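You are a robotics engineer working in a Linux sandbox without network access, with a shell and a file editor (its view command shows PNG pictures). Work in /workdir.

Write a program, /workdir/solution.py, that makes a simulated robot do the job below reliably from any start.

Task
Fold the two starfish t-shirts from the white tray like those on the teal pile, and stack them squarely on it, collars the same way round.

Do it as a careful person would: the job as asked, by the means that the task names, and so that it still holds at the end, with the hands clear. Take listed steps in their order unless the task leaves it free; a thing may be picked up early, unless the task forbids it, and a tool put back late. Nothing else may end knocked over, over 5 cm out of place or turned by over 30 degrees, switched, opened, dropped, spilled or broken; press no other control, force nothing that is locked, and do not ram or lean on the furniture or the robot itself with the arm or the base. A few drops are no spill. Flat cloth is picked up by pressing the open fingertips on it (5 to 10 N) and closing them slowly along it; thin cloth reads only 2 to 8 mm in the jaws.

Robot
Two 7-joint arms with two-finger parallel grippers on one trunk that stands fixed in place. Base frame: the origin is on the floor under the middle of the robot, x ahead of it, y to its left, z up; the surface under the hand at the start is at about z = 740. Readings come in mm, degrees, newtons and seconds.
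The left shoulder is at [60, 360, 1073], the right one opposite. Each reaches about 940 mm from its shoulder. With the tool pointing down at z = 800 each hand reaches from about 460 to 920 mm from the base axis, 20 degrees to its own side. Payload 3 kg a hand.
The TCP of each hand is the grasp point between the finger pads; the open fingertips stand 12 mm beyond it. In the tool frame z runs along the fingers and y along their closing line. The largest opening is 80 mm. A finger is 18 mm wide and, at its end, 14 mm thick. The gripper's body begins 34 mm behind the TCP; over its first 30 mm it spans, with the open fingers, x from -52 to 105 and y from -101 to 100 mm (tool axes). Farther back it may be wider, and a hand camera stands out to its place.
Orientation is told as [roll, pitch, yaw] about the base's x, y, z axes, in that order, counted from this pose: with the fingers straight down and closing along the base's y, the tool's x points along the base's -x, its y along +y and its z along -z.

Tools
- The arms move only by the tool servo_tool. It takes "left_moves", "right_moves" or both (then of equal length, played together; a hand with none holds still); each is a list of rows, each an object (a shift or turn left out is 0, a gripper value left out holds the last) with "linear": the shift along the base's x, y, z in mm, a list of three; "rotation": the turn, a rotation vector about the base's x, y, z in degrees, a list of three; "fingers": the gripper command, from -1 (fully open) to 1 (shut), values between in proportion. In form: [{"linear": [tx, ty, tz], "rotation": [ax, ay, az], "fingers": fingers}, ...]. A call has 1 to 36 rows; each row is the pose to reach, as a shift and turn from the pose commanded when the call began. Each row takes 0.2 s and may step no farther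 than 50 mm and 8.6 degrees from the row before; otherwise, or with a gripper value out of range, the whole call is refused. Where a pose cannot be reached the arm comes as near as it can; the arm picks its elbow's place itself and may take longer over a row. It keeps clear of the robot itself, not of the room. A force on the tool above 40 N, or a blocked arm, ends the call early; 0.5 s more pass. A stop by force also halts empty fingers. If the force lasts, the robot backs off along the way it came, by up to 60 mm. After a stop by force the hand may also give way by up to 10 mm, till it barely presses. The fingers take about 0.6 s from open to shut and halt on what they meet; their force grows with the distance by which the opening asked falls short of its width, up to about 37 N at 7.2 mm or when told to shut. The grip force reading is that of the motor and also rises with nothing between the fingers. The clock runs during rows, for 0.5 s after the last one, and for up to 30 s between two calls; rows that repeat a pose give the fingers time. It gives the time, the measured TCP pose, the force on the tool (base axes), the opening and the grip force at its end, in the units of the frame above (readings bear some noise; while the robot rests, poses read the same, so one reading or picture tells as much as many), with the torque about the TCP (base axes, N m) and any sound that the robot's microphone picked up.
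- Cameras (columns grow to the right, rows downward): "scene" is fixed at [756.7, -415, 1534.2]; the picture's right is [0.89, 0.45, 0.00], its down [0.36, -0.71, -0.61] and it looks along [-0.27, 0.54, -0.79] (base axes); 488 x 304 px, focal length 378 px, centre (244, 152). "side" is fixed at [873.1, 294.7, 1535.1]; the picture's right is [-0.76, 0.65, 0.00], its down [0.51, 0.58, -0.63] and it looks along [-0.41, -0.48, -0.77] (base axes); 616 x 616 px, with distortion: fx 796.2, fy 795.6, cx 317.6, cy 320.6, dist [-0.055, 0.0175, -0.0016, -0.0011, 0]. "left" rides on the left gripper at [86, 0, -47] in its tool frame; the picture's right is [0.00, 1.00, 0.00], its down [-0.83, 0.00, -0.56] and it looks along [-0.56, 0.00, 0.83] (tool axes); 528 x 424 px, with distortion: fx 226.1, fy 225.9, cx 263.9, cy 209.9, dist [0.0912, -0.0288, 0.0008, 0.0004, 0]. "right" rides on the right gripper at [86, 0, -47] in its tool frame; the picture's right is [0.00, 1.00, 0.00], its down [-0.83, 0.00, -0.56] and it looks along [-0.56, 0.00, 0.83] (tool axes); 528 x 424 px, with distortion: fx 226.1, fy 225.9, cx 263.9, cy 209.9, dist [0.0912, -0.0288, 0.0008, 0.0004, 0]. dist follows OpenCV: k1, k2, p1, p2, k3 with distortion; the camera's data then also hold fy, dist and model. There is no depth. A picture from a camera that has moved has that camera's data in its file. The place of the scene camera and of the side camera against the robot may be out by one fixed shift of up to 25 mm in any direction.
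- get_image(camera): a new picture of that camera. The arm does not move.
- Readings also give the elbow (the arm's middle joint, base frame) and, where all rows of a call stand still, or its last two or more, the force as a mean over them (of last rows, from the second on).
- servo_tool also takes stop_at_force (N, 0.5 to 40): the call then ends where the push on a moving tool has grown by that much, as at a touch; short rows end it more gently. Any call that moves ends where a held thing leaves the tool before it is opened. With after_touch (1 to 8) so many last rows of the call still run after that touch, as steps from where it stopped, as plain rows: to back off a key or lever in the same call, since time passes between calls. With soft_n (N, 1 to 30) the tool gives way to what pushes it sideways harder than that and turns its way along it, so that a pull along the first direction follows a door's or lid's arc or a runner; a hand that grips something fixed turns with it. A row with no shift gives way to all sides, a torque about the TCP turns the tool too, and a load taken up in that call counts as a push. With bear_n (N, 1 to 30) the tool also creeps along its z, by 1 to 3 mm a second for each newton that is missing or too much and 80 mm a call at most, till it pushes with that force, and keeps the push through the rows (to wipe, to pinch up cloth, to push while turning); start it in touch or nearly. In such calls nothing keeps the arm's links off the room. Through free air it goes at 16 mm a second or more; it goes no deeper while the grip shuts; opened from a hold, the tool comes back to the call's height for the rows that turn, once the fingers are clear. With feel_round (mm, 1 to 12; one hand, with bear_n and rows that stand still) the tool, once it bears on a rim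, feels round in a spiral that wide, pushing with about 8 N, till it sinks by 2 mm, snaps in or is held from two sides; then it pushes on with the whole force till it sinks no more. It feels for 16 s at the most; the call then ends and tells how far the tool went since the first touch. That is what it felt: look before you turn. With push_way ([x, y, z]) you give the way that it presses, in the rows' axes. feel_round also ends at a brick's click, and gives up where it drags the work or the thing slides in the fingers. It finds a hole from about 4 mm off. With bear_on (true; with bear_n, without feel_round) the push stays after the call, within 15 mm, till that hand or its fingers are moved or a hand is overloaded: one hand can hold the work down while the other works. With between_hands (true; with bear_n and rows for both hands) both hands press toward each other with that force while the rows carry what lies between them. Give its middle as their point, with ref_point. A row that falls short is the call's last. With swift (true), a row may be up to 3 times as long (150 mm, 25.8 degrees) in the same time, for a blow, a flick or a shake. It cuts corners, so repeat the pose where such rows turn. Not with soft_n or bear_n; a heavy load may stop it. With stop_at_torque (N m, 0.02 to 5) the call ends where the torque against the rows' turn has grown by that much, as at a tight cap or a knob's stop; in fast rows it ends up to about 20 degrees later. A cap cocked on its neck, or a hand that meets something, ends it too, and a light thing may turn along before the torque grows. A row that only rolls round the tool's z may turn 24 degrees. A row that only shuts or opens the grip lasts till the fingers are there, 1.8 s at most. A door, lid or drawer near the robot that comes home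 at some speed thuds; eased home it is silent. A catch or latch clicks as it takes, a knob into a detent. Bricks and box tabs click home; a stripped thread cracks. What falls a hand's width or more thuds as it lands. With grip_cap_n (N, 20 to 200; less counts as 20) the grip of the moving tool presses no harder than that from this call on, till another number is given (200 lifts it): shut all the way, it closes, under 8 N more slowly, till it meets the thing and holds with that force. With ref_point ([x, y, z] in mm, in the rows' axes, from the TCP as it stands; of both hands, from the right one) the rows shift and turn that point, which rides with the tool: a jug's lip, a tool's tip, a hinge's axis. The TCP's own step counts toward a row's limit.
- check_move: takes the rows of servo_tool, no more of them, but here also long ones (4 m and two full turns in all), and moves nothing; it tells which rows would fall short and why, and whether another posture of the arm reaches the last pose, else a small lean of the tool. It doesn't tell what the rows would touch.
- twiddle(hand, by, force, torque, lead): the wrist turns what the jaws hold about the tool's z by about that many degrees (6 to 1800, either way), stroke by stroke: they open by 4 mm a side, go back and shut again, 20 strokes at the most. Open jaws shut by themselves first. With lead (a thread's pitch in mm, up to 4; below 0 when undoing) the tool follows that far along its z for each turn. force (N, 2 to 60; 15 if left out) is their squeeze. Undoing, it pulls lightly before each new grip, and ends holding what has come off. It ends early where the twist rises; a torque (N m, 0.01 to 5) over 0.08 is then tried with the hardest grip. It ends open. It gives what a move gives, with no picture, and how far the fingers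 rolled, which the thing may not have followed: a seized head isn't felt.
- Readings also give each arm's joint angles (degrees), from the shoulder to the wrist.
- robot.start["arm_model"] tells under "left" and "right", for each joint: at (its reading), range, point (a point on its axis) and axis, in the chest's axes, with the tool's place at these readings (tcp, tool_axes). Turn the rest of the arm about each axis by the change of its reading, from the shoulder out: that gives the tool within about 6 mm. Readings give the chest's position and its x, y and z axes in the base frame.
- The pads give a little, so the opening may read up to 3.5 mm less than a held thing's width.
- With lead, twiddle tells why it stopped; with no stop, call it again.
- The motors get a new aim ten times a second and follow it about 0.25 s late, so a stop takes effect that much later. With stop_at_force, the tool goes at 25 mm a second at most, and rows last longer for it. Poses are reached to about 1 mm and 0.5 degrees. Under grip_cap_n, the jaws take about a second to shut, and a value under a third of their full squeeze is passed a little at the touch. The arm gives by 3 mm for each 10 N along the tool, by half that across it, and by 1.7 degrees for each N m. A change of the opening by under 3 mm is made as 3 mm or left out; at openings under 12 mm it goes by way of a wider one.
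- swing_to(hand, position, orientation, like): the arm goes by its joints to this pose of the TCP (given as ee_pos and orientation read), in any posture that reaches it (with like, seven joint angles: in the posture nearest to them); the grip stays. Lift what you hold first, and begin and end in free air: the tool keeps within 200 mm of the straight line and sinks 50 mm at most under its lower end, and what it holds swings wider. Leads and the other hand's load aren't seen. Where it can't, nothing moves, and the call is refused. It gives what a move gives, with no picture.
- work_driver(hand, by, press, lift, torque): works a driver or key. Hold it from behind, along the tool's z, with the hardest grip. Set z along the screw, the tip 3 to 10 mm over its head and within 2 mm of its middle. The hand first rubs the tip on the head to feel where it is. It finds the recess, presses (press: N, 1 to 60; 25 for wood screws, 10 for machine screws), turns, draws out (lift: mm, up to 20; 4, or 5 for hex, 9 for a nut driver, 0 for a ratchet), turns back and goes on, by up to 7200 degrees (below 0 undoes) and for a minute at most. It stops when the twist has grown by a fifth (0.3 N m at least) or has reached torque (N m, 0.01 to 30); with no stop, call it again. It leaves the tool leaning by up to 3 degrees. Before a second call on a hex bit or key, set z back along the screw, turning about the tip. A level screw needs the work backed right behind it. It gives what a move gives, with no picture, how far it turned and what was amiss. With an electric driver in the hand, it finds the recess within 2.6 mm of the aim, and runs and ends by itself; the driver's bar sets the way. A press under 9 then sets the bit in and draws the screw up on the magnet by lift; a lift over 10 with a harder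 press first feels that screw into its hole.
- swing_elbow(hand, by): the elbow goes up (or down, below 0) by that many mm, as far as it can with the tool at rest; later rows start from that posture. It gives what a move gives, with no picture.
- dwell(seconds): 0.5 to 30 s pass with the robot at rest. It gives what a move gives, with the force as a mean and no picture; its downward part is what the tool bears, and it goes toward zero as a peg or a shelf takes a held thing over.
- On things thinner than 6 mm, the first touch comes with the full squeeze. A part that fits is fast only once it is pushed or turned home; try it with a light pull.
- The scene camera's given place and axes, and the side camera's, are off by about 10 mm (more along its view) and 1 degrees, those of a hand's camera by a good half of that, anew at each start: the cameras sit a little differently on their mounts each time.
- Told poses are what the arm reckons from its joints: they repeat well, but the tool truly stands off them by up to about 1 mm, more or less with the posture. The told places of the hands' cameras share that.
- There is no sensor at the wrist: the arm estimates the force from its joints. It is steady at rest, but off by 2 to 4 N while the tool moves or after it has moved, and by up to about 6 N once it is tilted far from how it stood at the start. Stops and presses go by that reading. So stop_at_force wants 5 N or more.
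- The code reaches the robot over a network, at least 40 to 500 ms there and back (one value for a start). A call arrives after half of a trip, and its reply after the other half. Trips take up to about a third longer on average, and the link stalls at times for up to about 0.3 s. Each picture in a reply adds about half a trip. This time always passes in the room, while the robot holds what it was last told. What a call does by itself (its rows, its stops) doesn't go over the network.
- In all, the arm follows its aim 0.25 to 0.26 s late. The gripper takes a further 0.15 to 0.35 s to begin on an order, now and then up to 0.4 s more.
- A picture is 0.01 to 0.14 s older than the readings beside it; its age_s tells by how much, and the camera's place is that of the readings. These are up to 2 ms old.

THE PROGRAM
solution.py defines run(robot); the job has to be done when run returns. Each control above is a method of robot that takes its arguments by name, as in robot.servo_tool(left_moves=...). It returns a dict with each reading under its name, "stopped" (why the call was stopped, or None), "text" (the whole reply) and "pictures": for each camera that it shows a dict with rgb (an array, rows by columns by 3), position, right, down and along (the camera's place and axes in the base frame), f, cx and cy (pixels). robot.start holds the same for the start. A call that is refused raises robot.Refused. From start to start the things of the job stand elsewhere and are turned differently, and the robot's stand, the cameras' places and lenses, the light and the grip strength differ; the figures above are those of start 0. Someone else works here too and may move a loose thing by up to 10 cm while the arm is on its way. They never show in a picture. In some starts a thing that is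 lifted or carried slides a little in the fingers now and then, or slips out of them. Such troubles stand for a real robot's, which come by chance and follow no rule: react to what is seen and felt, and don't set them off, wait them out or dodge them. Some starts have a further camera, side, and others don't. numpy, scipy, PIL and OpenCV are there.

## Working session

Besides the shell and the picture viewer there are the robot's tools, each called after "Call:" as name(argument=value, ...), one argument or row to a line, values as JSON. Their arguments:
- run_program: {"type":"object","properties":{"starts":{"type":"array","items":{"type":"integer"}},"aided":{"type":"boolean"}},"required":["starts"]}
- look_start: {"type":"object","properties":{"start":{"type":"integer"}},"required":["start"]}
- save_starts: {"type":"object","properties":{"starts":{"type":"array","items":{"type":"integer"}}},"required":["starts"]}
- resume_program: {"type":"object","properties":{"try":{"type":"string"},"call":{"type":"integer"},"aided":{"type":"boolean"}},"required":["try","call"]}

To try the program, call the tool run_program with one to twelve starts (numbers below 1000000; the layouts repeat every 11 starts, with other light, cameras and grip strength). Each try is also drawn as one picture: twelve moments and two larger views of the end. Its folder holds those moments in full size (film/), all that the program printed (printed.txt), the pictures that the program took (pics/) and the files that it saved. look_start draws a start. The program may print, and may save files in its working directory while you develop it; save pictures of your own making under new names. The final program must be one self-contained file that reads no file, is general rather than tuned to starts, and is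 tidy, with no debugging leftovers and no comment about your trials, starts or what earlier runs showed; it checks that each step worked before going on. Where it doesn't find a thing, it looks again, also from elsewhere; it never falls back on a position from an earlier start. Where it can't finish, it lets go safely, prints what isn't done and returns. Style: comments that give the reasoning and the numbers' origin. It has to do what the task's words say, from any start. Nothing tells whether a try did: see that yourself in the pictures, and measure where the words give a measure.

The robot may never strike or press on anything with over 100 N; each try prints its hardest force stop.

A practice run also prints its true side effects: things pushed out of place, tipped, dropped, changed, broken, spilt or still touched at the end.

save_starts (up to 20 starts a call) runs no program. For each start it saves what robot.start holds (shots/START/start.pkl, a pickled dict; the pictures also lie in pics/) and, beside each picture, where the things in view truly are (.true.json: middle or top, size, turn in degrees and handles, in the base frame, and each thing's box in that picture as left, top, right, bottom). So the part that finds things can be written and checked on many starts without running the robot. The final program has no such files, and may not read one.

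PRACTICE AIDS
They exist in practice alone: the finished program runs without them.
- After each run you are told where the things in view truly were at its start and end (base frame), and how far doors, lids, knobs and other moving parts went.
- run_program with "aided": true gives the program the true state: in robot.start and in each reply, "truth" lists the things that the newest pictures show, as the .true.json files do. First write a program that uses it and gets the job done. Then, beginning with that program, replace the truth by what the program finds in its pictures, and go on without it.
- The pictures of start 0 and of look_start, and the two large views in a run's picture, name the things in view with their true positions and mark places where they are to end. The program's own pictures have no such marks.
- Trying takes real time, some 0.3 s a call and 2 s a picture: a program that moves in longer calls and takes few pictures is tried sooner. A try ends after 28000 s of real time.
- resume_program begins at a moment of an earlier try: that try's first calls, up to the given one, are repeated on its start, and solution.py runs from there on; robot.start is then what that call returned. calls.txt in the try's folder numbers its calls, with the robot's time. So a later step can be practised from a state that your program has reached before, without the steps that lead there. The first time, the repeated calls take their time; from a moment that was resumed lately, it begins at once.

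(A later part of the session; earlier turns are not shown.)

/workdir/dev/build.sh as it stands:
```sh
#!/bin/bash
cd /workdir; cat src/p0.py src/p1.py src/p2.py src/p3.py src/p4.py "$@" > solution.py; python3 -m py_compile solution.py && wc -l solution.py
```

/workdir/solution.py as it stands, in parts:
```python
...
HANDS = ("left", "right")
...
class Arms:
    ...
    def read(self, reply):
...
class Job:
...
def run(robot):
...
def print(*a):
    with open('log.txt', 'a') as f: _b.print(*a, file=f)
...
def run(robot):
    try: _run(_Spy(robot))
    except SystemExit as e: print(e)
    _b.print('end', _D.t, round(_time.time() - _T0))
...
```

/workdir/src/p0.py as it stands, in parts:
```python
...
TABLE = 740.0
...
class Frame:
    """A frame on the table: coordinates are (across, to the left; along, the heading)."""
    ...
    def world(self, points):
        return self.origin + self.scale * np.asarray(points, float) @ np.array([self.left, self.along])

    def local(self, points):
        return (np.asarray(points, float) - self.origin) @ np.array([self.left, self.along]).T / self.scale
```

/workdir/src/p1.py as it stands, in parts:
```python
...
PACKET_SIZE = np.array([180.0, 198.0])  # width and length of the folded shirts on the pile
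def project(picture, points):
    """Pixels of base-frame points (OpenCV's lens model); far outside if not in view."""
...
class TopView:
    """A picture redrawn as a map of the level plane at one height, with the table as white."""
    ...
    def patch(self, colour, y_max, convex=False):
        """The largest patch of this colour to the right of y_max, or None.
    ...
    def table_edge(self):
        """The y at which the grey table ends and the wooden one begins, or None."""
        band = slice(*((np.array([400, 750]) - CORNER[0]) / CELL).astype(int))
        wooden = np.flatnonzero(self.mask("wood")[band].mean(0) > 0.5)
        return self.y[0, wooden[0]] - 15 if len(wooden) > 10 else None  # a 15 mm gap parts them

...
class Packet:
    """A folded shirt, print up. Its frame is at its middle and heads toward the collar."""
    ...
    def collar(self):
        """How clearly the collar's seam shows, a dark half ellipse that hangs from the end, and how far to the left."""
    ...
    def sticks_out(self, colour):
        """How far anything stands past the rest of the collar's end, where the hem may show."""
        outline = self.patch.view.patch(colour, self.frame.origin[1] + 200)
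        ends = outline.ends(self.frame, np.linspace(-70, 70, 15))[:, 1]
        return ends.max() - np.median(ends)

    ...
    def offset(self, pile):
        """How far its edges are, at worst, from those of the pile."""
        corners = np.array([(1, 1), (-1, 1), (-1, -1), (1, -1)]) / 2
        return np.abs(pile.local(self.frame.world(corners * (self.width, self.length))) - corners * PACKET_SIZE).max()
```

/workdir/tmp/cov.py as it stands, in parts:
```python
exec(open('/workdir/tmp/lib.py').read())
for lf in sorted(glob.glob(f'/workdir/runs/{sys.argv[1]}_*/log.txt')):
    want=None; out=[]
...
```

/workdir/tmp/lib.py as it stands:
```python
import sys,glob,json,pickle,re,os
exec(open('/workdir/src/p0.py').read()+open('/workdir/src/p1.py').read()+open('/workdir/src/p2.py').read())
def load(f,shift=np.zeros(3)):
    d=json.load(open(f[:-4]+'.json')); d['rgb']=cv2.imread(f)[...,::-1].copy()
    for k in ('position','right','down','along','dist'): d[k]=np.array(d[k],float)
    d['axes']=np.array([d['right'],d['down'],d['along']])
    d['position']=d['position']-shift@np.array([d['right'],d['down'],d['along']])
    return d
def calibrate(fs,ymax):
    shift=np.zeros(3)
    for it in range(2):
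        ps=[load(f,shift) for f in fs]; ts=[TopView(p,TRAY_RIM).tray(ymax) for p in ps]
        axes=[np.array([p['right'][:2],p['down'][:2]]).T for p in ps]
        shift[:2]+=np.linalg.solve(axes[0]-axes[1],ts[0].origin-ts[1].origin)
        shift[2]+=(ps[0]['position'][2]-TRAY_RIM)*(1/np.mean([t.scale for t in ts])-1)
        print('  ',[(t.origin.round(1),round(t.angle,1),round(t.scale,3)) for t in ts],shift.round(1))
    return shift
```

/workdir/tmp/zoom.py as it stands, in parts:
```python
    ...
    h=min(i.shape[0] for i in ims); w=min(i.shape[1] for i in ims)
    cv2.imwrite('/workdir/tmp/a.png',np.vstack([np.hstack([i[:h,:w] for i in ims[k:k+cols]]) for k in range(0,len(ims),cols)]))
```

```bash
cd /workdir; dev/build.sh; python3 -m pyflakes solution.py 2>&1 | head; grep -nE "open\(|pickle|truth|dbg|TODO|start[0-9]" solution.py; awk 'length>135' solution.py | wc -l; sed -n '/def spread/,/# ---- folding/p; /def slide_pile/,/def turn_round/p' solution.py; tail -5 solution.py; cp solution.py tmp/final_A.py
```

```text
1267 solution.py
python3.13: No module named pyflakes
2
    def spread(self, colour, spot):
        """Open the shirt out until it is ready to fold. Gives its axis and its patch."""
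        hung_by = []
        for _ in range(14):
            if self.arms.reply["time_s"] > PATIENCE:
                raise Stuck(f"the {colour} shirt takes too long")
            patch, spot = self.find(colour, spot, TABLE + 5), self.work
            lie = self.matcher.match(patch)
            flat = Lie(patch, lie.frame, Fold()).refined()
            if self.in_place(flat) and flat.is_flat():
                with suppress(Setback):  # one that lies too much askew is laid again
                    return self.body_frame(Frame(flat.frame.origin, flat.frame.angle), patch, (HALF_BODY, HALF_BODY)), patch
            # A loose fit misplaces the corners. Then, or where laying gets nowhere, shake it out afresh.
            corners = lie.overlap > 0.86 and len(hung_by) < 9 and self.hang_and_lay(lie, self.ways_to_hang(lie, hung_by))
            if corners:
                hung_by.append(corners)
            else:
                self.shake_out(colour, patch)
                hung_by = []
        raise Setback(f"the {colour} shirt doesn't lie flat")

    # ---- folding
    def slide_pile(self, goal):
        """Push the pile by its side to this frame. Two fingertips set wide apart steer it along a gentle curve."""
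        def hand(frame, short=0, up=0):
            # Shirts on the pile stand higher than the fingers are long, so then the hand leans away from them.
            # That lifts the fingertips' front corners: above the middle of the lowest shirt's round edge, they jam it.
            push, lean = side * frame.left, 19 if self.stacked else 0
            point = frame.origin - (90 + 9 + lean / 6 + short) * push
            p = pose(point, TABLE + 18, frame.angle + 90, lean * push)
            # The hand keeps its height to 2 mm. Pushing to the left, its heel is over the pile.
            p[2] = TABLE + 2.7 + up + max(depth_of(fingertips(80), "right", p), 40 * (side > 0) + depth_of(HEEL, "right", p))
            return {"right": p}

        pile = self.find_pile(self.pile.origin if self.pile else (450, self.edge - 900))
        side, length = np.sign(goal.origin[1] - pile.origin[1]), distance(goal.origin, pile.origin)
        if length < 30:
            self.pile_home = self.pile_home or pile
            return
        curve = CubicHermiteSpline((0, side * length)[::int(side)], *(
            [getattr(frame, name) for frame in (pile, goal)][::int(side)] for name in ("origin", "left")))
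        lane = [Frame(curve(s), heading(curve(s, 1)) - 90) for s in np.linspace(0, side * length, 13)]
        self.travel(hand(pile, 20, 175), gap=80)
        # This slanting glance may mislead, so it doesn't count against two looks from above that agree.
        top = TopView(self.picture(), self.pile_top() - 5).patch(["teal", *self.stacked][-1], pile.origin[1] + 200, convex=True)
        confirmed, self.approached = self.approached and distance(self.approached.origin, pile.origin) < 10, pile
        require(confirmed or top and np.percentile(self.cloth.depth(top.points), 10) > -18, "the pile was moved meanwhile")
        self.pile_home, self.approached = self.pile_home or pile, None
        self.arms.move(hand(pile, 20, 8))  # a brisk descent overshoots, so it ends short
        self.arms.move(hand(pile, 16), *[hand(frame) for frame in lane], step=25)
        self.arms.move(hand(goal, 15, 22), hand(goal, 25, 175))
        pile = self.find_pile(goal.origin)
        require(distance(pile.origin, goal.origin) < 25 and abs(wrap(pile.angle - goal.angle)) < 10, "the pile isn't where it was pushed")

    def turn_round(self, packet):
             ("find the stack square", 2, job.check_stack)]
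    for done, (_, tries, step) in enumerate(steps):
        if not job.persist(tries, step):
            print("Not done:", "; ".join(name for name, _, _ in steps[done:]))
            return
```

```bash
cd /workdir; ls runs/034_start67/pics | head -6; ls runs/034_start67/pics/*.png | wc -l; cat > tmp/mock.py <<'E'
import sys,glob,json,pickle,time
exec(open('/workdir/solution.py').read())
class R:
    class Refused(Exception): pass
    def __init__(s,run):
        s.fs=[f for f in sorted(glob.glob(run+'/pics/*_right.png')) if not f.split('/')[-1].startswith('000')]
        s.st={'time_s':0.,'stopped':None,'text':'every row is in reach'}
        for h,p in (('left',[546.2,206.3,1097.8]),('right',[490.7,-247.5,1068.6])):
            s.st.update({h+'_ee_pos':p,h+'_orientation':[0,0,0],h+'_finger_gap':80,h+'_joint angles':[0]*7})
        s.start=dict(s.st)
    def get_image(s,camera):
        f=s.fs.pop(0); d=json.load(open(f[:-4]+'.json')); d['rgb']=cv2.imread(f)[...,::-1].copy(); return {'pictures':{'right':d}}
    def check_move(s,**k): return s.st
    def servo_tool(s,**k):
        for h in HANDS:
            rows=k.get(h+'_moves')
            if not rows: continue
            prev=np.zeros(3)
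            for r in rows:
                l=np.array(r.get('linear',[0,0,0])); assert np.linalg.norm(l-prev)<(150 if k.get('swift') else 50); prev=l
                if 'fingers' in r: s.st[h+'_finger_gap']=max(3,40*(1-r['fingers']))
            s.st[h+'_ee_pos']=(np.array(s.st[h+'_ee_pos'])+prev).tolist()
            s.st[h+'_orientation']=(Rotation.from_rotvec(rows[-1].get('rotation',[0,0,0]),degrees=True)*Rotation.from_euler('xyz',s.st[h+'_orientation'],degrees=True)).as_euler('xyz',degrees=True).tolist()
        s.st['time_s']+=2; return dict(s.st)
_h=Job.hang_and_lay
def h(self,*a):
    r=_h(self,*a); print(r,end=' '); return r
Job.hang_and_lay=h
r=R(sys.argv[1]); t=time.time(); run(r); print('left over',len(r.fs),round(time.time()-t))
E
for s in 67 68 65; do python3 tmp/mock.py runs/034_start$s 2>&1 | tail -5; done
```

```text
000_left.json
000_left.png
000_right.json
000_right.png
000_scene.json
000_scene.png
56
{'shoulder'} {'hem'} {'shoulder'} {'shoulder'} {'hem'} {'shoulder'} left over 1 34
{'hem'} {'shoulder'} {'shoulder'} {'hem'} {'shoulder'} left over 1 29
{'hem', 'sleeve'} {'shoulder'} {'hem'} {'shoulder'} {'shoulder'} Setback: the blue shirt isn't folded neatly
{'hem'} {'shoulder'} {'shoulder'} {'hem'} {'shoulder'} left over 1 40
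```

Call:
run_program(
  starts=[100,101,102,103,104,105,106,107,108,109,110,111],
)

```text
start 100: the program ran to its end; ended at 1099 s after 499 calls; force stops 0; side effects: none; picture: runs/037_start100/film.png
truly, at the start (base frame, mm): orange t-shirt middle [398.0, -178.0, 780.0], its own corners (two of the hem, then the upper outer ends) [[483.0, -175.0, 751.0], [407.0, -145.0, 746.0], [341.0, -97.0, 747.0], [414.0, -261.0, 751.0]], the middle of its top edge [312.0, -197.0, 755.0], 19% lying open; blue t-shirt middle [809.0, -132.0, 770.0], its own corners (two of the hem, then the upper outer ends) [[854.0, -106.0, 742.0], [847.0, -167.0, 741.0], [830.0, -210.0, 741.0], [775.0, -105.0, 741.0]], the middle of its top edge [828.0, -188.0, 768.0], 20% lying open; t-shirt tray middle [484.0, -190.0, 762.0], turned -102.0 degrees; blue gift tray middle [608.0, 290.0, 755.0], turned -90.0 degrees
truly, at the end (base frame, mm): orange t-shirt middle [431.0, -924.0, 813.0], its own corners (two of the hem, then the upper outer ends) [[492.0, -864.0, 798.0], [498.0, -936.0, 818.0], [456.0, -919.0, 806.0], [460.0, -906.0, 818.0]], the middle of its top edge [518.0, -907.0, 790.0], 29% lying open; blue t-shirt middle [424.0, -924.0, 790.0], its own corners (two of the hem, then the upper outer ends) [[507.0, -853.0, 791.0], [495.0, -933.0, 796.0], [480.0, -912.0, 786.0], [456.0, -894.0, 785.0]], the middle of its top edge [508.0, -889.0, 789.0], 31% lying open; blue gift tray middle [608.0, 290.0, 755.0], turned -90.0 degrees; t-shirt tray middle [482.0, -185.0, 762.0], turned -102.0 degrees
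Setback: stopped in row 7 (left hand): the held thing left the tool; the commanded pose is now the measured one
Setback: the blue shirt doesn't lie neatly on the pile

start 101: the program ran to its end; ended at 683 s after 295 calls; force stops 2, the hardest at 40 N; side effects: none; picture: runs/037_start101/film.png
truly, at the start (base frame, mm): orange t-shirt middle [392.0, -329.0, 780.0], its own corners (two of the hem, then the upper outer ends) [[467.0, -290.0, 751.0], [385.0, -296.0, 746.0], [305.0, -280.0, 747.0], [441.0, -397.0, 751.0]], the middle of its top edge [322.0, -383.0, 755.0], 19% lying open; blue t-shirt middle [827.0, -184.0, 770.0], its own corners (two of the hem, then the upper outer ends) [[877.0, -168.0, 742.0], [857.0, -226.0, 741.0], [830.0, -265.0, 741.0], [800.0, -150.0, 741.0]], the middle of its top edge [833.0, -243.0, 768.0], 20% lying open; t-shirt tray middle [474.0, -303.0, 762.0], turned -77.0 degrees; blue gift tray middle [608.0, 240.0, 755.0], turned -90.0 degrees
truly, at the end (base frame, mm): orange t-shirt middle [422.0, -974.0, 814.0], its own corners (two of the hem, then the upper outer ends) [[489.0, -958.0, 802.0], [469.0, -1015.0, 819.0], [468.0, -982.0, 804.0], [462.0, -967.0, 814.0]], the middle of its top edge [515.0, -964.0, 790.0], 30% lying open; blue t-shirt middle [417.0, -971.0, 791.0], its own corners (two of the hem, then the upper outer ends) [[498.0, -945.0, 790.0], [486.0, -977.0, 789.0], [451.0, -970.0, 785.0], [419.0, -943.0, 788.0]], the middle of its top edge [510.0, -954.0, 790.0], 29% lying open; blue gift tray middle [608.0, 240.0, 755.0], turned -90.0 degrees; t-shirt tray middle [470.0, -300.0, 762.0], turned -77.0 degrees
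Setback: stopped in row 28 (right hand): the force on the tool passed its limit at 40 N (the readings are from after the stop); the commanded pose is now the measured one
While letting go: stopped in row 1 (right hand): the force on the tool passed its limit at 40 N (the readings are from after the stop); the commanded pose is now the measured one

start 102: the program ran to its end; ended at 663 s after 292 calls; force stops 0; side effects: none; picture: runs/037_start102/film.png
truly, at the start (base frame, mm): orange t-shirt middle [383.0, -241.0, 780.0], its own corners (two of the hem, then the upper outer ends) [[467.0, -236.0, 751.0], [390.0, -208.0, 746.0], [323.0, -162.0, 746.0], [401.0, -324.0, 751.0]], the middle of its top edge [297.0, -264.0, 755.0], 19% lying open; blue t-shirt middle [818.0, -176.0, 770.0], its own corners (two of the hem, then the upper outer ends) [[870.0, -172.0, 742.0], [837.0, -224.0, 741.0], [802.0, -255.0, 741.0], [799.0, -136.0, 741.0]], the middle of its top edge [810.0, -234.0, 768.0], 20% lying open; t-shirt tray middle [469.0, -250.0, 762.0], turned -101.0 degrees; blue gift tray middle [608.0, 240.0, 755.0], turned -90.0 degrees
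truly, at the end (base frame, mm): orange t-shirt middle [463.0, -960.0, 813.0], its own corners (two of the hem, then the upper outer ends) [[545.0, -1003.0, 798.0], [510.0, -1034.0, 804.0], [457.0, -984.0, 817.0], [482.0, -963.0, 809.0]], the middle of its top edge [534.0, -1010.0, 805.0], 28% lying open; blue t-shirt middle [460.0, -955.0, 791.0], its own corners (two of the hem, then the upper outer ends) [[531.0, -991.0, 789.0], [526.0, -1029.0, 790.0], [493.0, -937.0, 796.0], [481.0, -993.0, 788.0]], the middle of its top edge [534.0, -1005.0, 787.0], 28% lying open; blue gift tray middle [608.0, 240.0, 755.0], turned -90.0 degrees; t-shirt tray middle [470.0, -245.0, 762.0], turned -101.0 degrees

start 103: the program ran to its end; ended at 777 s after 313 calls; force stops 0; side effects: none; picture: runs/037_start103/film.png
truly, at the start (base frame, mm): orange t-shirt middle [363.0, -38.0, 780.0], its own corners (two of the hem, then the upper outer ends) [[440.0, -4.0, 751.0], [359.0, -5.0, 746.0], [280.0, 16.0, 747.0], [409.0, -109.0, 751.0]], the middle of its top edge [290.0, -88.0, 755.0], 19% lying open; blue t-shirt middle [791.0, 48.0, 770.0], its own corners (two of the hem, then the upper outer ends) [[839.0, 67.0, 742.0], [823.0, 8.0, 741.0], [799.0, -32.0, 741.0], [762.0, 81.0, 741.0]], the middle of its top edge [800.0, -10.0, 768.0], 20% lying open; t-shirt tray middle [447.0, -17.0, 762.0], turned -80.0 degrees; blue gift tray middle [608.0, 440.0, 755.0], turned -90.0 degrees
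truly, at the end (base frame, mm): orange t-shirt middle [473.0, -778.0, 812.0], its own corners (two of the hem, then the upper outer ends) [[548.0, -799.0, 801.0], [555.0, -849.0, 807.0], [488.0, -777.0, 813.0], [490.0, -760.0, 811.0]], the middle of its top edge [550.0, -813.0, 800.0], 29% lying open; blue t-shirt middle [480.0, -775.0, 790.0], its own corners (two of the hem, then the upper outer ends) [[565.0, -783.0, 787.0], [547.0, -840.0, 791.0], [498.0, -777.0, 799.0], [521.0, -778.0, 791.0]], the middle of its top edge [575.0, -798.0, 782.0], 30% lying open; t-shirt tray middle [445.0, -11.0, 762.0], turned -81.0 degrees; blue gift tray middle [608.0, 440.0, 755.0], turned -90.0 degrees; folded teal t-shirt middle [479.0, -775.0, 770.0], turned -108.0 degrees; folded teal t-shirt middle [477.0, -777.0, 750.0], turned -108.0 degrees

start 104: the program ran to its end; ended at 1038 s after 454 calls; force stops 0; side effects: none; picture: runs/037_start104/film.png
truly, at the start (base frame, mm): orange t-shirt middle [391.0, -185.0, 780.0], its own corners (two of the hem, then the upper outer ends) [[460.0, -137.0, 751.0], [380.0, -153.0, 746.0], [299.0, -148.0, 746.0], [449.0, -246.0, 751.0]], the middle of its top edge [329.0, -248.0, 755.0], 19% lying open; blue t-shirt middle [780.0, -72.0, 770.0], its own corners (two of the hem, then the upper outer ends) [[827.0, -49.0, 742.0], [815.0, -109.0, 741.0], [794.0, -151.0, 741.0], [749.0, -42.0, 741.0]], the middle of its top edge [794.0, -129.0, 768.0], 20% lying open; t-shirt tray middle [469.0, -148.0, 762.0], turned -69.0 degrees; blue gift tray middle [608.0, 340.0, 755.0], turned -90.0 degrees
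truly, at the end (base frame, mm): orange t-shirt middle [475.0, -840.0, 813.0], its own corners (two of the hem, then the upper outer ends) [[553.0, -831.0, 804.0], [546.0, -893.0, 816.0], [494.0, -821.0, 824.0], [526.0, -853.0, 802.0]], the middle of its top edge [562.0, -863.0, 798.0], 27% lying open; blue t-shirt middle [476.0, -840.0, 791.0], its own corners (two of the hem, then the upper outer ends) [[560.0, -825.0, 787.0], [560.0, -892.0, 788.0], [505.0, -831.0, 798.0], [495.0, -827.0, 785.0]], the middle of its top edge [568.0, -854.0, 787.0], 29% lying open; t-shirt tray middle [470.0, -147.0, 762.0], turned -69.0 degrees; blue gift tray middle [608.0, 340.0, 755.0], turned -90.0 degrees; folded teal t-shirt middle [477.0, -842.0, 770.0], turned -96.0 degrees; folded teal t-shirt middle [478.0, -845.0, 750.0], turned -96.0 degrees
Setback: stopped in row 12 (left hand): the held thing left the tool; the commanded pose is now the measured one
Setback: stopped in row 10 (left hand): the held thing left the tool; the commanded pose is now the measured one

start 105: the program ran to its end; ended at 765 s after 356 calls; force stops 0; side effects: none; picture: runs/037_start105/film.png
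truly, at the start (base frame, mm): orange t-shirt middle [358.0, -49.0, 780.0], its own corners (two of the hem, then the upper outer ends) [[442.0, -42.0, 751.0], [364.0, -16.0, 746.0], [296.0, 28.0, 747.0], [379.0, -131.0, 751.0]], the middle of its top edge [273.0, -74.0, 755.0], 19% lying open; blue t-shirt middle [791.0, 49.0, 770.0], its own corners (two of the hem, then the upper outer ends) [[839.0, 68.0, 742.0], [823.0, 9.0, 741.0], [799.0, -31.0, 741.0], [761.0, 81.0, 741.0]], the middle of its top edge [801.0, -9.0, 768.0], 20% lying open; t-shirt tray middle [444.0, -56.0, 762.0], turned -99.0 degrees; blue gift tray middle [608.0, 440.0, 755.0], turned -90.0 degrees
truly, at the end (base frame, mm): orange t-shirt middle [415.0, -759.0, 812.0], its own corners (two of the hem, then the upper outer ends) [[494.0, -745.0, 806.0], [505.0, -808.0, 803.0], [434.0, -764.0, 811.0], [452.0, -772.0, 806.0]], the middle of its top edge [501.0, -779.0, 801.0], 28% lying open; blue t-shirt middle [415.0, -763.0, 790.0], its own corners (two of the hem, then the upper outer ends) [[497.0, -747.0, 788.0], [505.0, -812.0, 782.0], [436.0, -742.0, 792.0], [456.0, -782.0, 785.0]], the middle of its top edge [510.0, -784.0, 782.0], 29% lying open; t-shirt tray middle [445.0, -54.0, 762.0], turned -100.0 degrees; blue gift tray middle [608.0, 440.0, 755.0], turned -90.0 degrees; folded teal t-shirt middle [419.0, -763.0, 770.0], turned -99.0 degrees; folded teal t-shirt middle [419.0, -766.0, 750.0], turned -100.0 degrees

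start 106: the program ran to its end; ended at 648 s after 312 calls; force stops 0; side effects: none; picture: runs/037_start106/film.png
truly, at the start (base frame, mm): orange t-shirt middle [397.0, -103.0, 780.0], its own corners (two of the hem, then the upper outer ends) [[481.0, -90.0, 751.0], [401.0, -70.0, 746.0], [330.0, -30.0, 747.0], [423.0, -184.0, 751.0]], the middle of its top edge [314.0, -134.0, 755.0], 19% lying open; blue t-shirt middle [812.0, -107.0, 770.0], its own corners (two of the hem, then the upper outer ends) [[856.0, -78.0, 742.0], [853.0, -140.0, 741.0], [838.0, -184.0, 741.0], [777.0, -82.0, 741.0]], the middle of its top edge [834.0, -162.0, 768.0], 20% lying open; blue gift tray middle [608.0, 340.0, 755.0], turned -90.0 degrees; t-shirt tray middle [484.0, -105.0, 762.0], turned -95.0 degrees
truly, at the end (base frame, mm): orange t-shirt middle [456.0, -847.0, 814.0], its own corners (two of the hem, then the upper outer ends) [[532.0, -798.0, 809.0], [549.0, -850.0, 801.0], [463.0, -832.0, 815.0], [480.0, -830.0, 820.0]], the middle of its top edge [540.0, -816.0, 808.0], 28% lying open; blue t-shirt middle [451.0, -848.0, 791.0], its own corners (two of the hem, then the upper outer ends) [[509.0, -814.0, 789.0], [528.0, -877.0, 787.0], [491.0, -815.0, 791.0], [442.0, -812.0, 794.0]], the middle of its top edge [544.0, -790.0, 781.0], 32% lying open; t-shirt tray middle [483.0, -101.0, 762.0], turned -96.0 degrees; blue gift tray middle [608.0, 340.0, 755.0], turned -90.0 degrees; folded teal t-shirt middle [457.0, -848.0, 770.0], turned -69.0 degrees; folded teal t-shirt middle [461.0, -847.0, 750.0], turned -70.0 degrees
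Setback: stopped in row 1 (left hand): the held thing left the tool; the commanded pose is now the measured one

start 107: the program ran to its end; ended at 763 s after 346 calls; force stops 0; side effects: none; picture: runs/037_start107/film.png
truly, at the start (base frame, mm): orange t-shirt middle [379.0, -319.0, 780.0], its own corners (two of the hem, then the upper outer ends) [[454.0, -281.0, 751.0], [373.0, -286.0, 746.0], [293.0, -269.0, 747.0], [428.0, -388.0, 751.0]], the middle of its top edge [309.0, -373.0, 755.0], 19% lying open; blue t-shirt middle [801.0, -167.0, 770.0], its own corners (two of the hem, then the upper outer ends) [[845.0, -139.0, 742.0], [841.0, -200.0, 741.0], [826.0, -244.0, 741.0], [766.0, -142.0, 741.0]], the middle of its top edge [823.0, -222.0, 768.0], 20% lying open; t-shirt tray middle [462.0, -294.0, 762.0], turned -78.0 degrees
truly, at the end (base frame, mm): orange t-shirt middle [456.0, -946.0, 811.0], its own corners (two of the hem, then the upper outer ends) [[531.0, -910.0, 803.0], [528.0, -951.0, 804.0], [493.0, -943.0, 805.0], [486.0, -923.0, 804.0]], the middle of its top edge [547.0, -934.0, 791.0], 29% lying open; blue t-shirt middle [450.0, -951.0, 790.0], its own corners (two of the hem, then the upper outer ends) [[535.0, -903.0, 789.0], [542.0, -997.0, 790.0], [486.0, -924.0, 791.0], [483.0, -955.0, 785.0]], the middle of its top edge [543.0, -946.0, 787.0], 30% lying open; blue gift tray middle [608.0, 240.0, 755.0], turned -90.0 degrees; t-shirt tray middle [441.0, -291.0, 762.0], turned -78.0 degrees

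start 108: the program ran to its end; ended at 1106 s after 471 calls; force stops 0; side effects: none; picture: runs/037_start108/film.png
truly, at the start (base frame, mm): orange t-shirt middle [373.0, 3.0, 780.0], its own corners (two of the hem, then the upper outer ends) [[457.0, 14.0, 751.0], [378.0, 36.0, 746.0], [307.0, 77.0, 747.0], [398.0, -78.0, 751.0]], the middle of its top edge [289.0, -26.0, 755.0], 19% lying open; blue t-shirt middle [786.0, 53.0, 770.0], its own corners (two of the hem, then the upper outer ends) [[834.0, 73.0, 742.0], [820.0, 13.0, 741.0], [798.0, -27.0, 741.0], [756.0, 83.0, 741.0]], the middle of its top edge [798.0, -5.0, 768.0], 20% lying open; t-shirt tray middle [460.0, 0.0, 762.0], turned -96.0 degrees; blue gift tray middle [608.0, 440.0, 755.0], turned -90.0 degrees
truly, at the end (base frame, mm): orange t-shirt middle [459.0, -725.0, 811.0], its own corners (two of the hem, then the upper outer ends) [[525.0, -678.0, 806.0], [548.0, -747.0, 810.0], [484.0, -724.0, 815.0], [504.0, -712.0, 806.0]], the middle of its top edge [553.0, -688.0, 798.0], 30% lying open; blue t-shirt middle [457.0, -729.0, 790.0], its own corners (two of the hem, then the upper outer ends) [[507.0, -689.0, 791.0], [536.0, -758.0, 787.0], [515.0, -689.0, 791.0], [469.0, -714.0, 790.0]], the middle of its top edge [556.0, -684.0, 781.0], 32% lying open; t-shirt tray middle [457.0, 6.0, 762.0], turned -97.0 degrees; blue gift tray middle [608.0, 440.0, 755.0], turned -90.0 degrees
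Setback: the orange shirt doesn't lie neatly on the pile

start 109: the program ran to its end; ended at 726 s after 316 calls; force stops 0; side effects: none; picture: runs/037_start109/film.png
truly, at the start (base frame, mm): orange t-shirt middle [371.0, -201.0, 780.0], its own corners (two of the hem, then the upper outer ends) [[452.0, -175.0, 751.0], [370.0, -168.0, 746.0], [293.0, -140.0, 747.0], [410.0, -277.0, 751.0]], the middle of its top edge [294.0, -245.0, 755.0], 19% lying open; blue t-shirt middle [800.0, -137.0, 770.0], its own corners (two of the hem, then the upper outer ends) [[841.0, -104.0, 742.0], [843.0, -166.0, 741.0], [831.0, -211.0, 741.0], [763.0, -114.0, 741.0]], the middle of its top edge [826.0, -189.0, 768.0], 20% lying open; t-shirt tray middle [457.0, -188.0, 762.0], turned -86.0 degrees; blue gift tray middle [608.0, 290.0, 755.0], turned -90.0 degrees
truly, at the end (base frame, mm): orange t-shirt middle [486.0, -880.0, 815.0], its own corners (two of the hem, then the upper outer ends) [[547.0, -829.0, 808.0], [562.0, -890.0, 812.0], [510.0, -872.0, 825.0], [524.0, -872.0, 809.0]], the middle of its top edge [567.0, -843.0, 798.0], 29% lying open; blue t-shirt middle [482.0, -881.0, 791.0], its own corners (two of the hem, then the upper outer ends) [[552.0, -833.0, 791.0], [565.0, -884.0, 798.0], [503.0, -882.0, 792.0], [487.0, -838.0, 789.0]], the middle of its top edge [575.0, -864.0, 792.0], 27% lying open; blue gift tray middle [608.0, 290.0, 755.0], turned -90.0 degrees; t-shirt tray middle [457.0, -183.0, 762.0], turned -86.0 degrees

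start 110: the program ran to its end; ended at 774 s after 319 calls; force stops 0; side effects: none; picture: runs/037_start110/film.png
truly, at the start (base frame, mm): orange t-shirt middle [366.0, -182.0, 780.0], its own corners (two of the hem, then the upper outer ends) [[451.0, -179.0, 751.0], [374.0, -150.0, 746.0], [308.0, -102.0, 747.0], [383.0, -265.0, 751.0]], the middle of its top edge [281.0, -203.0, 755.0], 19% lying open; blue t-shirt middle [805.0, -101.0, 770.0], its own corners (two of the hem, then the upper outer ends) [[844.0, -67.0, 742.0], [849.0, -128.0, 741.0], [840.0, -174.0, 741.0], [767.0, -81.0, 741.0]], the middle of its top edge [834.0, -152.0, 768.0], 20% lying open; t-shirt tray middle [452.0, -193.0, 762.0], turned -102.0 degrees; blue gift tray middle [608.0, 340.0, 755.0], turned -90.0 degrees
truly, at the end (base frame, mm): orange t-shirt middle [490.0, -875.0, 814.0], its own corners (two of the hem, then the upper outer ends) [[562.0, -825.0, 812.0], [593.0, -899.0, 808.0], [506.0, -859.0, 821.0], [506.0, -870.0, 804.0]], the middle of its top edge [574.0, -854.0, 804.0], 28% lying open; blue t-shirt middle [490.0, -877.0, 790.0], its own corners (two of the hem, then the upper outer ends) [[554.0, -843.0, 795.0], [591.0, -906.0, 787.0], [549.0, -861.0, 786.0], [488.0, -860.0, 789.0]], the middle of its top edge [577.0, -847.0, 787.0], 30% lying open; blue gift tray middle [608.0, 340.0, 755.0], turned -90.0 degrees; t-shirt tray middle [454.0, -188.0, 762.0], turned -102.0 degrees; folded teal t-shirt middle [494.0, -876.0, 770.0], turned -76.0 degrees; folded teal t-shirt middle [496.0, -875.0, 750.0], turned -76.0 degrees

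start 111: the program ran to its end; ended at 917 s after 410 calls; force stops 1, the hardest at 40 N; side effects: none; picture: runs/037_start111/film.png
truly, at the start (base frame, mm): orange t-shirt middle [398.0, -178.0, 780.0], its own corners (two of the hem, then the upper outer ends) [[483.0, -176.0, 751.0], [407.0, -146.0, 746.0], [341.0, -97.0, 747.0], [414.0, -261.0, 751.0]], the middle of its top edge [312.0, -197.0, 755.0], 19% lying open; blue t-shirt middle [809.0, -132.0, 770.0], its own corners (two of the hem, then the upper outer ends) [[854.0, -106.0, 742.0], [847.0, -167.0, 741.0], [829.0, -210.0, 741.0], [775.0, -105.0, 741.0]], the middle of its top edge [828.0, -188.0, 768.0], 20% lying open; blue gift tray middle [608.0, 290.0, 755.0], turned -90.0 degrees; t-shirt tray middle [484.0, -190.0, 762.0], turned -102.0 degrees
truly, at the end (base frame, mm): orange t-shirt middle [408.0, -943.0, 811.0], its own corners (two of the hem, then the upper outer ends) [[493.0, -903.0, 805.0], [517.0, -972.0, 804.0], [440.0, -940.0, 802.0], [434.0, -914.0, 811.0]], the middle of its top edge [490.0, -935.0, 803.0], 30% lying open; blue t-shirt middle [402.0, -937.0, 790.0], its own corners (two of the hem, then the upper outer ends) [[490.0, -880.0, 795.0], [499.0, -966.0, 794.0], [419.0, -913.0, 794.0], [427.0, -938.0, 785.0]], the middle of its top edge [484.0, -928.0, 787.0], 31% lying open; blue gift tray middle [608.0, 290.0, 755.0], turned -90.0 degrees; t-shirt tray middle [485.0, -186.0, 762.0], turned -103.0 degrees
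Setback: stopped in row 25 (right hand): the force on the tool passed its limit at 40 N (the readings are from after the stop); the commanded pose is now the measured one
```

```bash
cd /workdir; ls runs/037_start102 runs/037_start102/film; ls runs/037_start102/pics | tail -4; head -5 runs/037_start102/calls.txt | cut -c1-200; tail -32 runs/037_start102/calls.txt | cut -c1-140
```

```text
runs/037_start102:
calls.txt
film
film.png
pics
printed.txt
solution.py

runs/037_start102/film:
00_0s.png
01_27s.png
02_67s.png
03_92s.png
04_116s.png
05_152s.png
06_202s.png
07_257s.png
08_335s.png
09_426s.png
10_566s.png
11_663s.png
334_right.json
334_right.png
336_right.json
336_right.png
1 2.0 s servo_tool
2 2.2 s get_image
3 3.7 s servo_tool
4 4.0 s get_image
5 7.1 s servo_tool
261 600.1 s check_move
262 602.9 s servo_tool
263 604.8 s servo_tool
264 607.8 s servo_tool
265 611.9 s servo_tool
266 615.3 s servo_tool
267 617.1 s servo_tool
268 619.2 s servo_tool
269 621.9 s servo_tool
270 622.2 s get_image
271 624.4 s servo_tool
272 624.6 s get_image
273 626.8 s servo_tool
274 627.0 s get_image
275 629.0 s servo_tool
276 636.4 s servo_tool
277 638.1 s servo_tool
278 639.7 s servo_tool
279 639.9 s get_image
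280 642.1 s servo_tool
281 642.3 s get_image
282 645.0 s servo_tool
283 646.5 s servo_tool
284 648.1 s servo_tool
285 652.3 s servo_tool
286 653.7 s servo_tool
287 655.1 s servo_tool
288 656.5 s servo_tool
289 656.8 s get_image
290 660.6 s servo_tool
291 660.8 s get_image
292 663.0 s servo_tool
```

View /workdir/runs/037_start101/film.png

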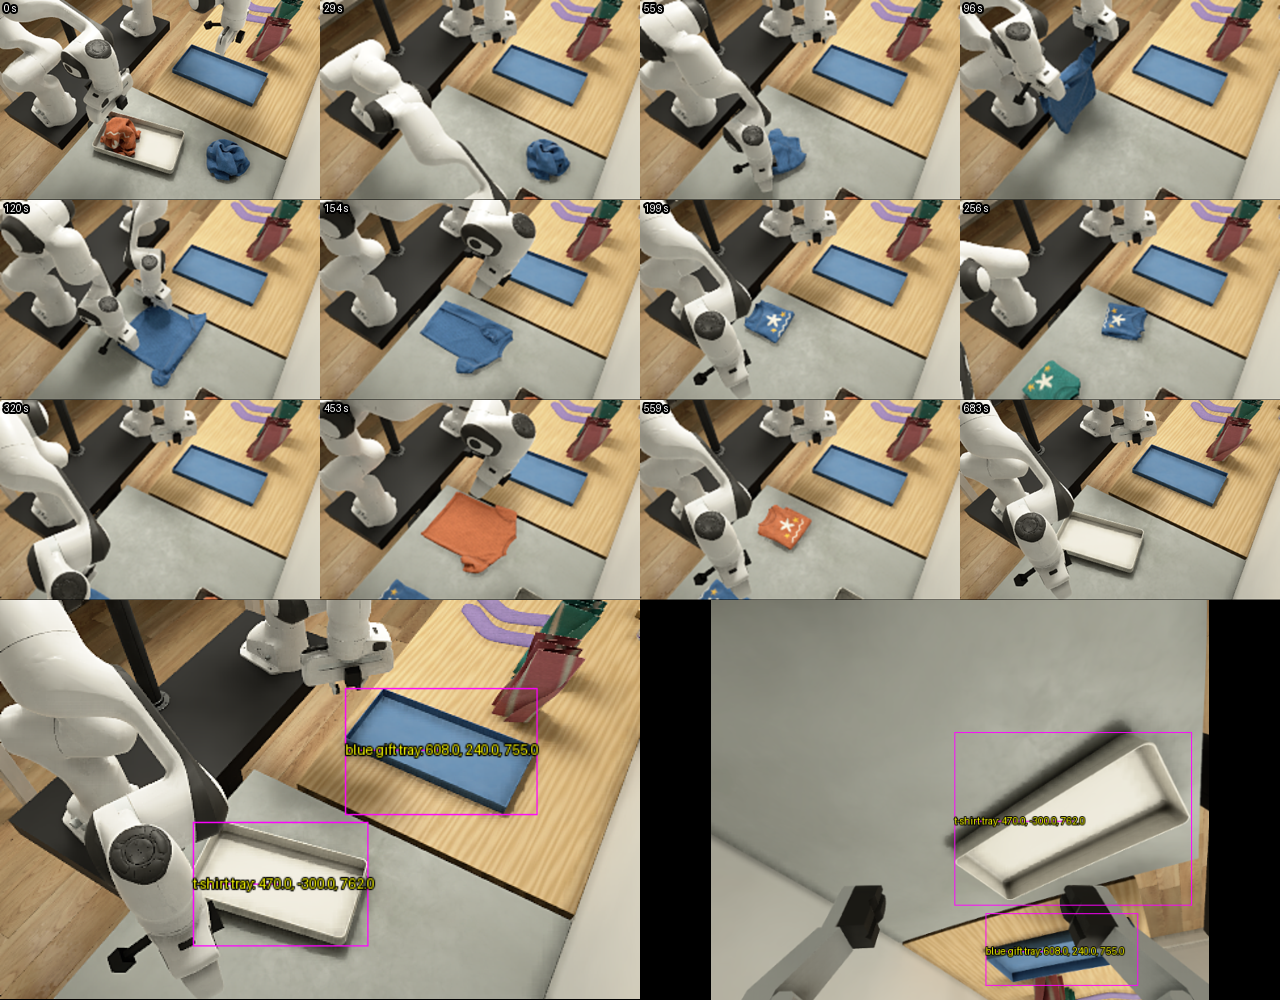

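```bash
cd /workdir; cat > tmp/judge.py <<'E'
exec(open('/workdir/tmp/lib.py').read())
import io,contextlib
def shot(pic,plane,frame,text,text2,half=135,cell=0.8,box=None):
    x,y=np.meshgrid(np.arange(half,-half,-cell),np.arange(half,-half,-cell))
    W=frame.world(np.stack([x,y],-1))
    im=cv2.remap(pic['rgb'],project(pic,np.concatenate([W,np.full((*x.shape,1),plane)],-1)),None,cv2.INTER_CUBIC)[...,::-1]
    im=np.clip(im.astype(float)*(150/np.median(im[:12])),0,255).astype(np.uint8).copy()
    if box is not None:
        c=frame.local(box.world(np.array([(1,1),(-1,1),(-1,-1),(1,-1)])*PACKET_SIZE/2))
        cv2.polylines(im,[np.rint((half-c)/cell).astype(np.int32)],True,(0,255,0),1)
    cv2.putText(im,text,(2,14),0,.5,(0,0,0),1); cv2.putText(im,text2,(2,im.shape[0]-5),0,.5,(0,0,200),1)
    return im
rows=[]
for run in sorted(glob.glob(f'/workdir/runs/{sys.argv[1]}_*'))[slice(*map(int,sys.argv[2:4]))]:
    fs=[f for f in sorted(glob.glob(run+'/pics/*_right.png')) if not f.split('/')[-1].startswith('000')]
    edge=TopView(load(fs[0]),TABLE).table_edge()
    with contextlib.redirect_stdout(io.StringIO()): shift=calibrate(fs[2:4],edge+100)
    seq=[]
    for f in fs[5:]:
        p=load(f,shift); z=p['position'][2]
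        k=int(np.argmin([abs(z-(TABLE+h+310)) for h in (35,57,79,16,170,90)]))
        if k>2 or abs(z-(TABLE+(35,57,79)[k]+310))>11 or p['along'][2]>-0.95: continue
        colour=('teal','blue','orange')[k]; plane=TABLE+(35,57,79)[k]
        pa=TopView(p,plane).patch(colour,min(p['position'][1]+200,edge),True)
        if pa is None or pa.cut_off: continue
        seq.append((colour,Packet(pa),p,plane,f))
    s=run.split('start')[1]
    athand=lambda q:abs(q[1].frame.origin[1]+372)<45
    ib=max(i for i,q in enumerate(seq) if q[0]=='blue' and seq[i-1][0]=='teal'); teal=seq[ib-1][1].frame; blue=seq[ib]
    io_=max(i for i,q in enumerate(seq) if q[0]=='orange' and seq[i-1][0]=='blue'); b2=seq[io_-1]; orange=seq[io_]; end=seq[-1]
    rel=lambda top,top0,pile0:Frame(top.world(top0.local(pile0.origin)),top.angle+pile0.angle-top0.angle)
    pile2=rel(b2[1].frame,blue[1].frame,teal); pile3=rel(end[1].frame,orange[1].frame,pile2)
    ims=[]
    for q,pile,name in ((blue,teal,'laid'),(b2,pile2,'pushed'),(orange,pile2,'laid'),(end,pile3,'end')):
        P=q[1]; c=P.collar()
        t=f"{s} {name} {P.width:.0f}x{P.length:.0f} off{P.offset(pile):.0f}"; t2=f"collar {c[1]:.0f} side {P.overhang:.0f} end {P.sticks_out(q[0]):.0f} turn {P.frame.angle-pile.angle:.0f}"
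        print(t,t2,f'fill {P.fill:.2f}',end=' | '); ims.append(shot(q[2],q[3],pile,t,t2,box=pile))
    print(); rows.append(np.hstack(ims))
cv2.imwrite('/workdir/tmp/a.png',np.vstack(rows))
E
python3 tmp/judge.py 037 0 4; cp tmp/a.png tmp/j0.png; python3 tmp/judge.py 037 4 8; cp tmp/a.png tmp/j1.png; python3 tmp/judge.py 037 8 12; cp tmp/a.png tmp/j2.png
```

```text
100 laid 199x189 off20 collar 4 side 12 end 9 turn 3 fill 0.95 | 100 pushed 197x192 off19 collar 6 side 9 end 7 turn 3 fill 0.94 | 100 laid 185x179 off15 collar -4 side 5 end 4 turn 0 fill 0.97 | 100 end 188x183 off14 collar -4 side 3 end 5 turn 0 fill 0.96 | 
101 laid 180x193 off12 collar 0 side 0 end 11 turn 3 fill 0.94 | 101 pushed 181x192 off12 collar 2 side -0 end 11 turn 3 fill 0.95 | 101 laid 184x187 off9 collar 4 side 2 end 6 turn 1 fill 0.96 | 101 end 183x187 off9 collar 2 side 2 end 5 turn 1 fill 0.96 | 
108 laid 182x203 off5 collar 6 side 4 end 7 turn 0 fill 0.97 | 108 pushed 188x205 off6 collar 4 side 3 end 9 turn 0 fill 0.96 | 108 laid 196x186 off11 collar 6 side 4 end 7 turn -1 fill 0.94 | 108 end 197x188 off11 collar 8 side 4 end 6 turn -1 fill 0.94 | Traceback (most recent call last):
  File "/workdir/tmp/judge.py", line 30, in <module>
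    io_=max(i for i,q in enumerate(seq) if q[0]=='orange' and seq[i-1][0]=='blue'); b2=seq[io_-1]; orange=seq[io_]; end=seq[-1]
ValueError: max() iterable argument is empty
Traceback (most recent call last):
  File "/workdir/tmp/judge.py", line 29, in <module>
    ib=max(i for i,q in enumerate(seq) if q[0]=='blue' and seq[i-1][0]=='teal'); teal=seq[ib-1][1].frame; blue=seq[ib]
ValueError: max() iterable argument is empty
Traceback (most recent call last):
  File "/workdir/tmp/judge.py", line 29, in <module>
    ib=max(i for i,q in enumerate(seq) if q[0]=='blue' and seq[i-1][0]=='teal'); teal=seq[ib-1][1].frame; blue=seq[ib]
ValueError: max() iterable argument is empty
```

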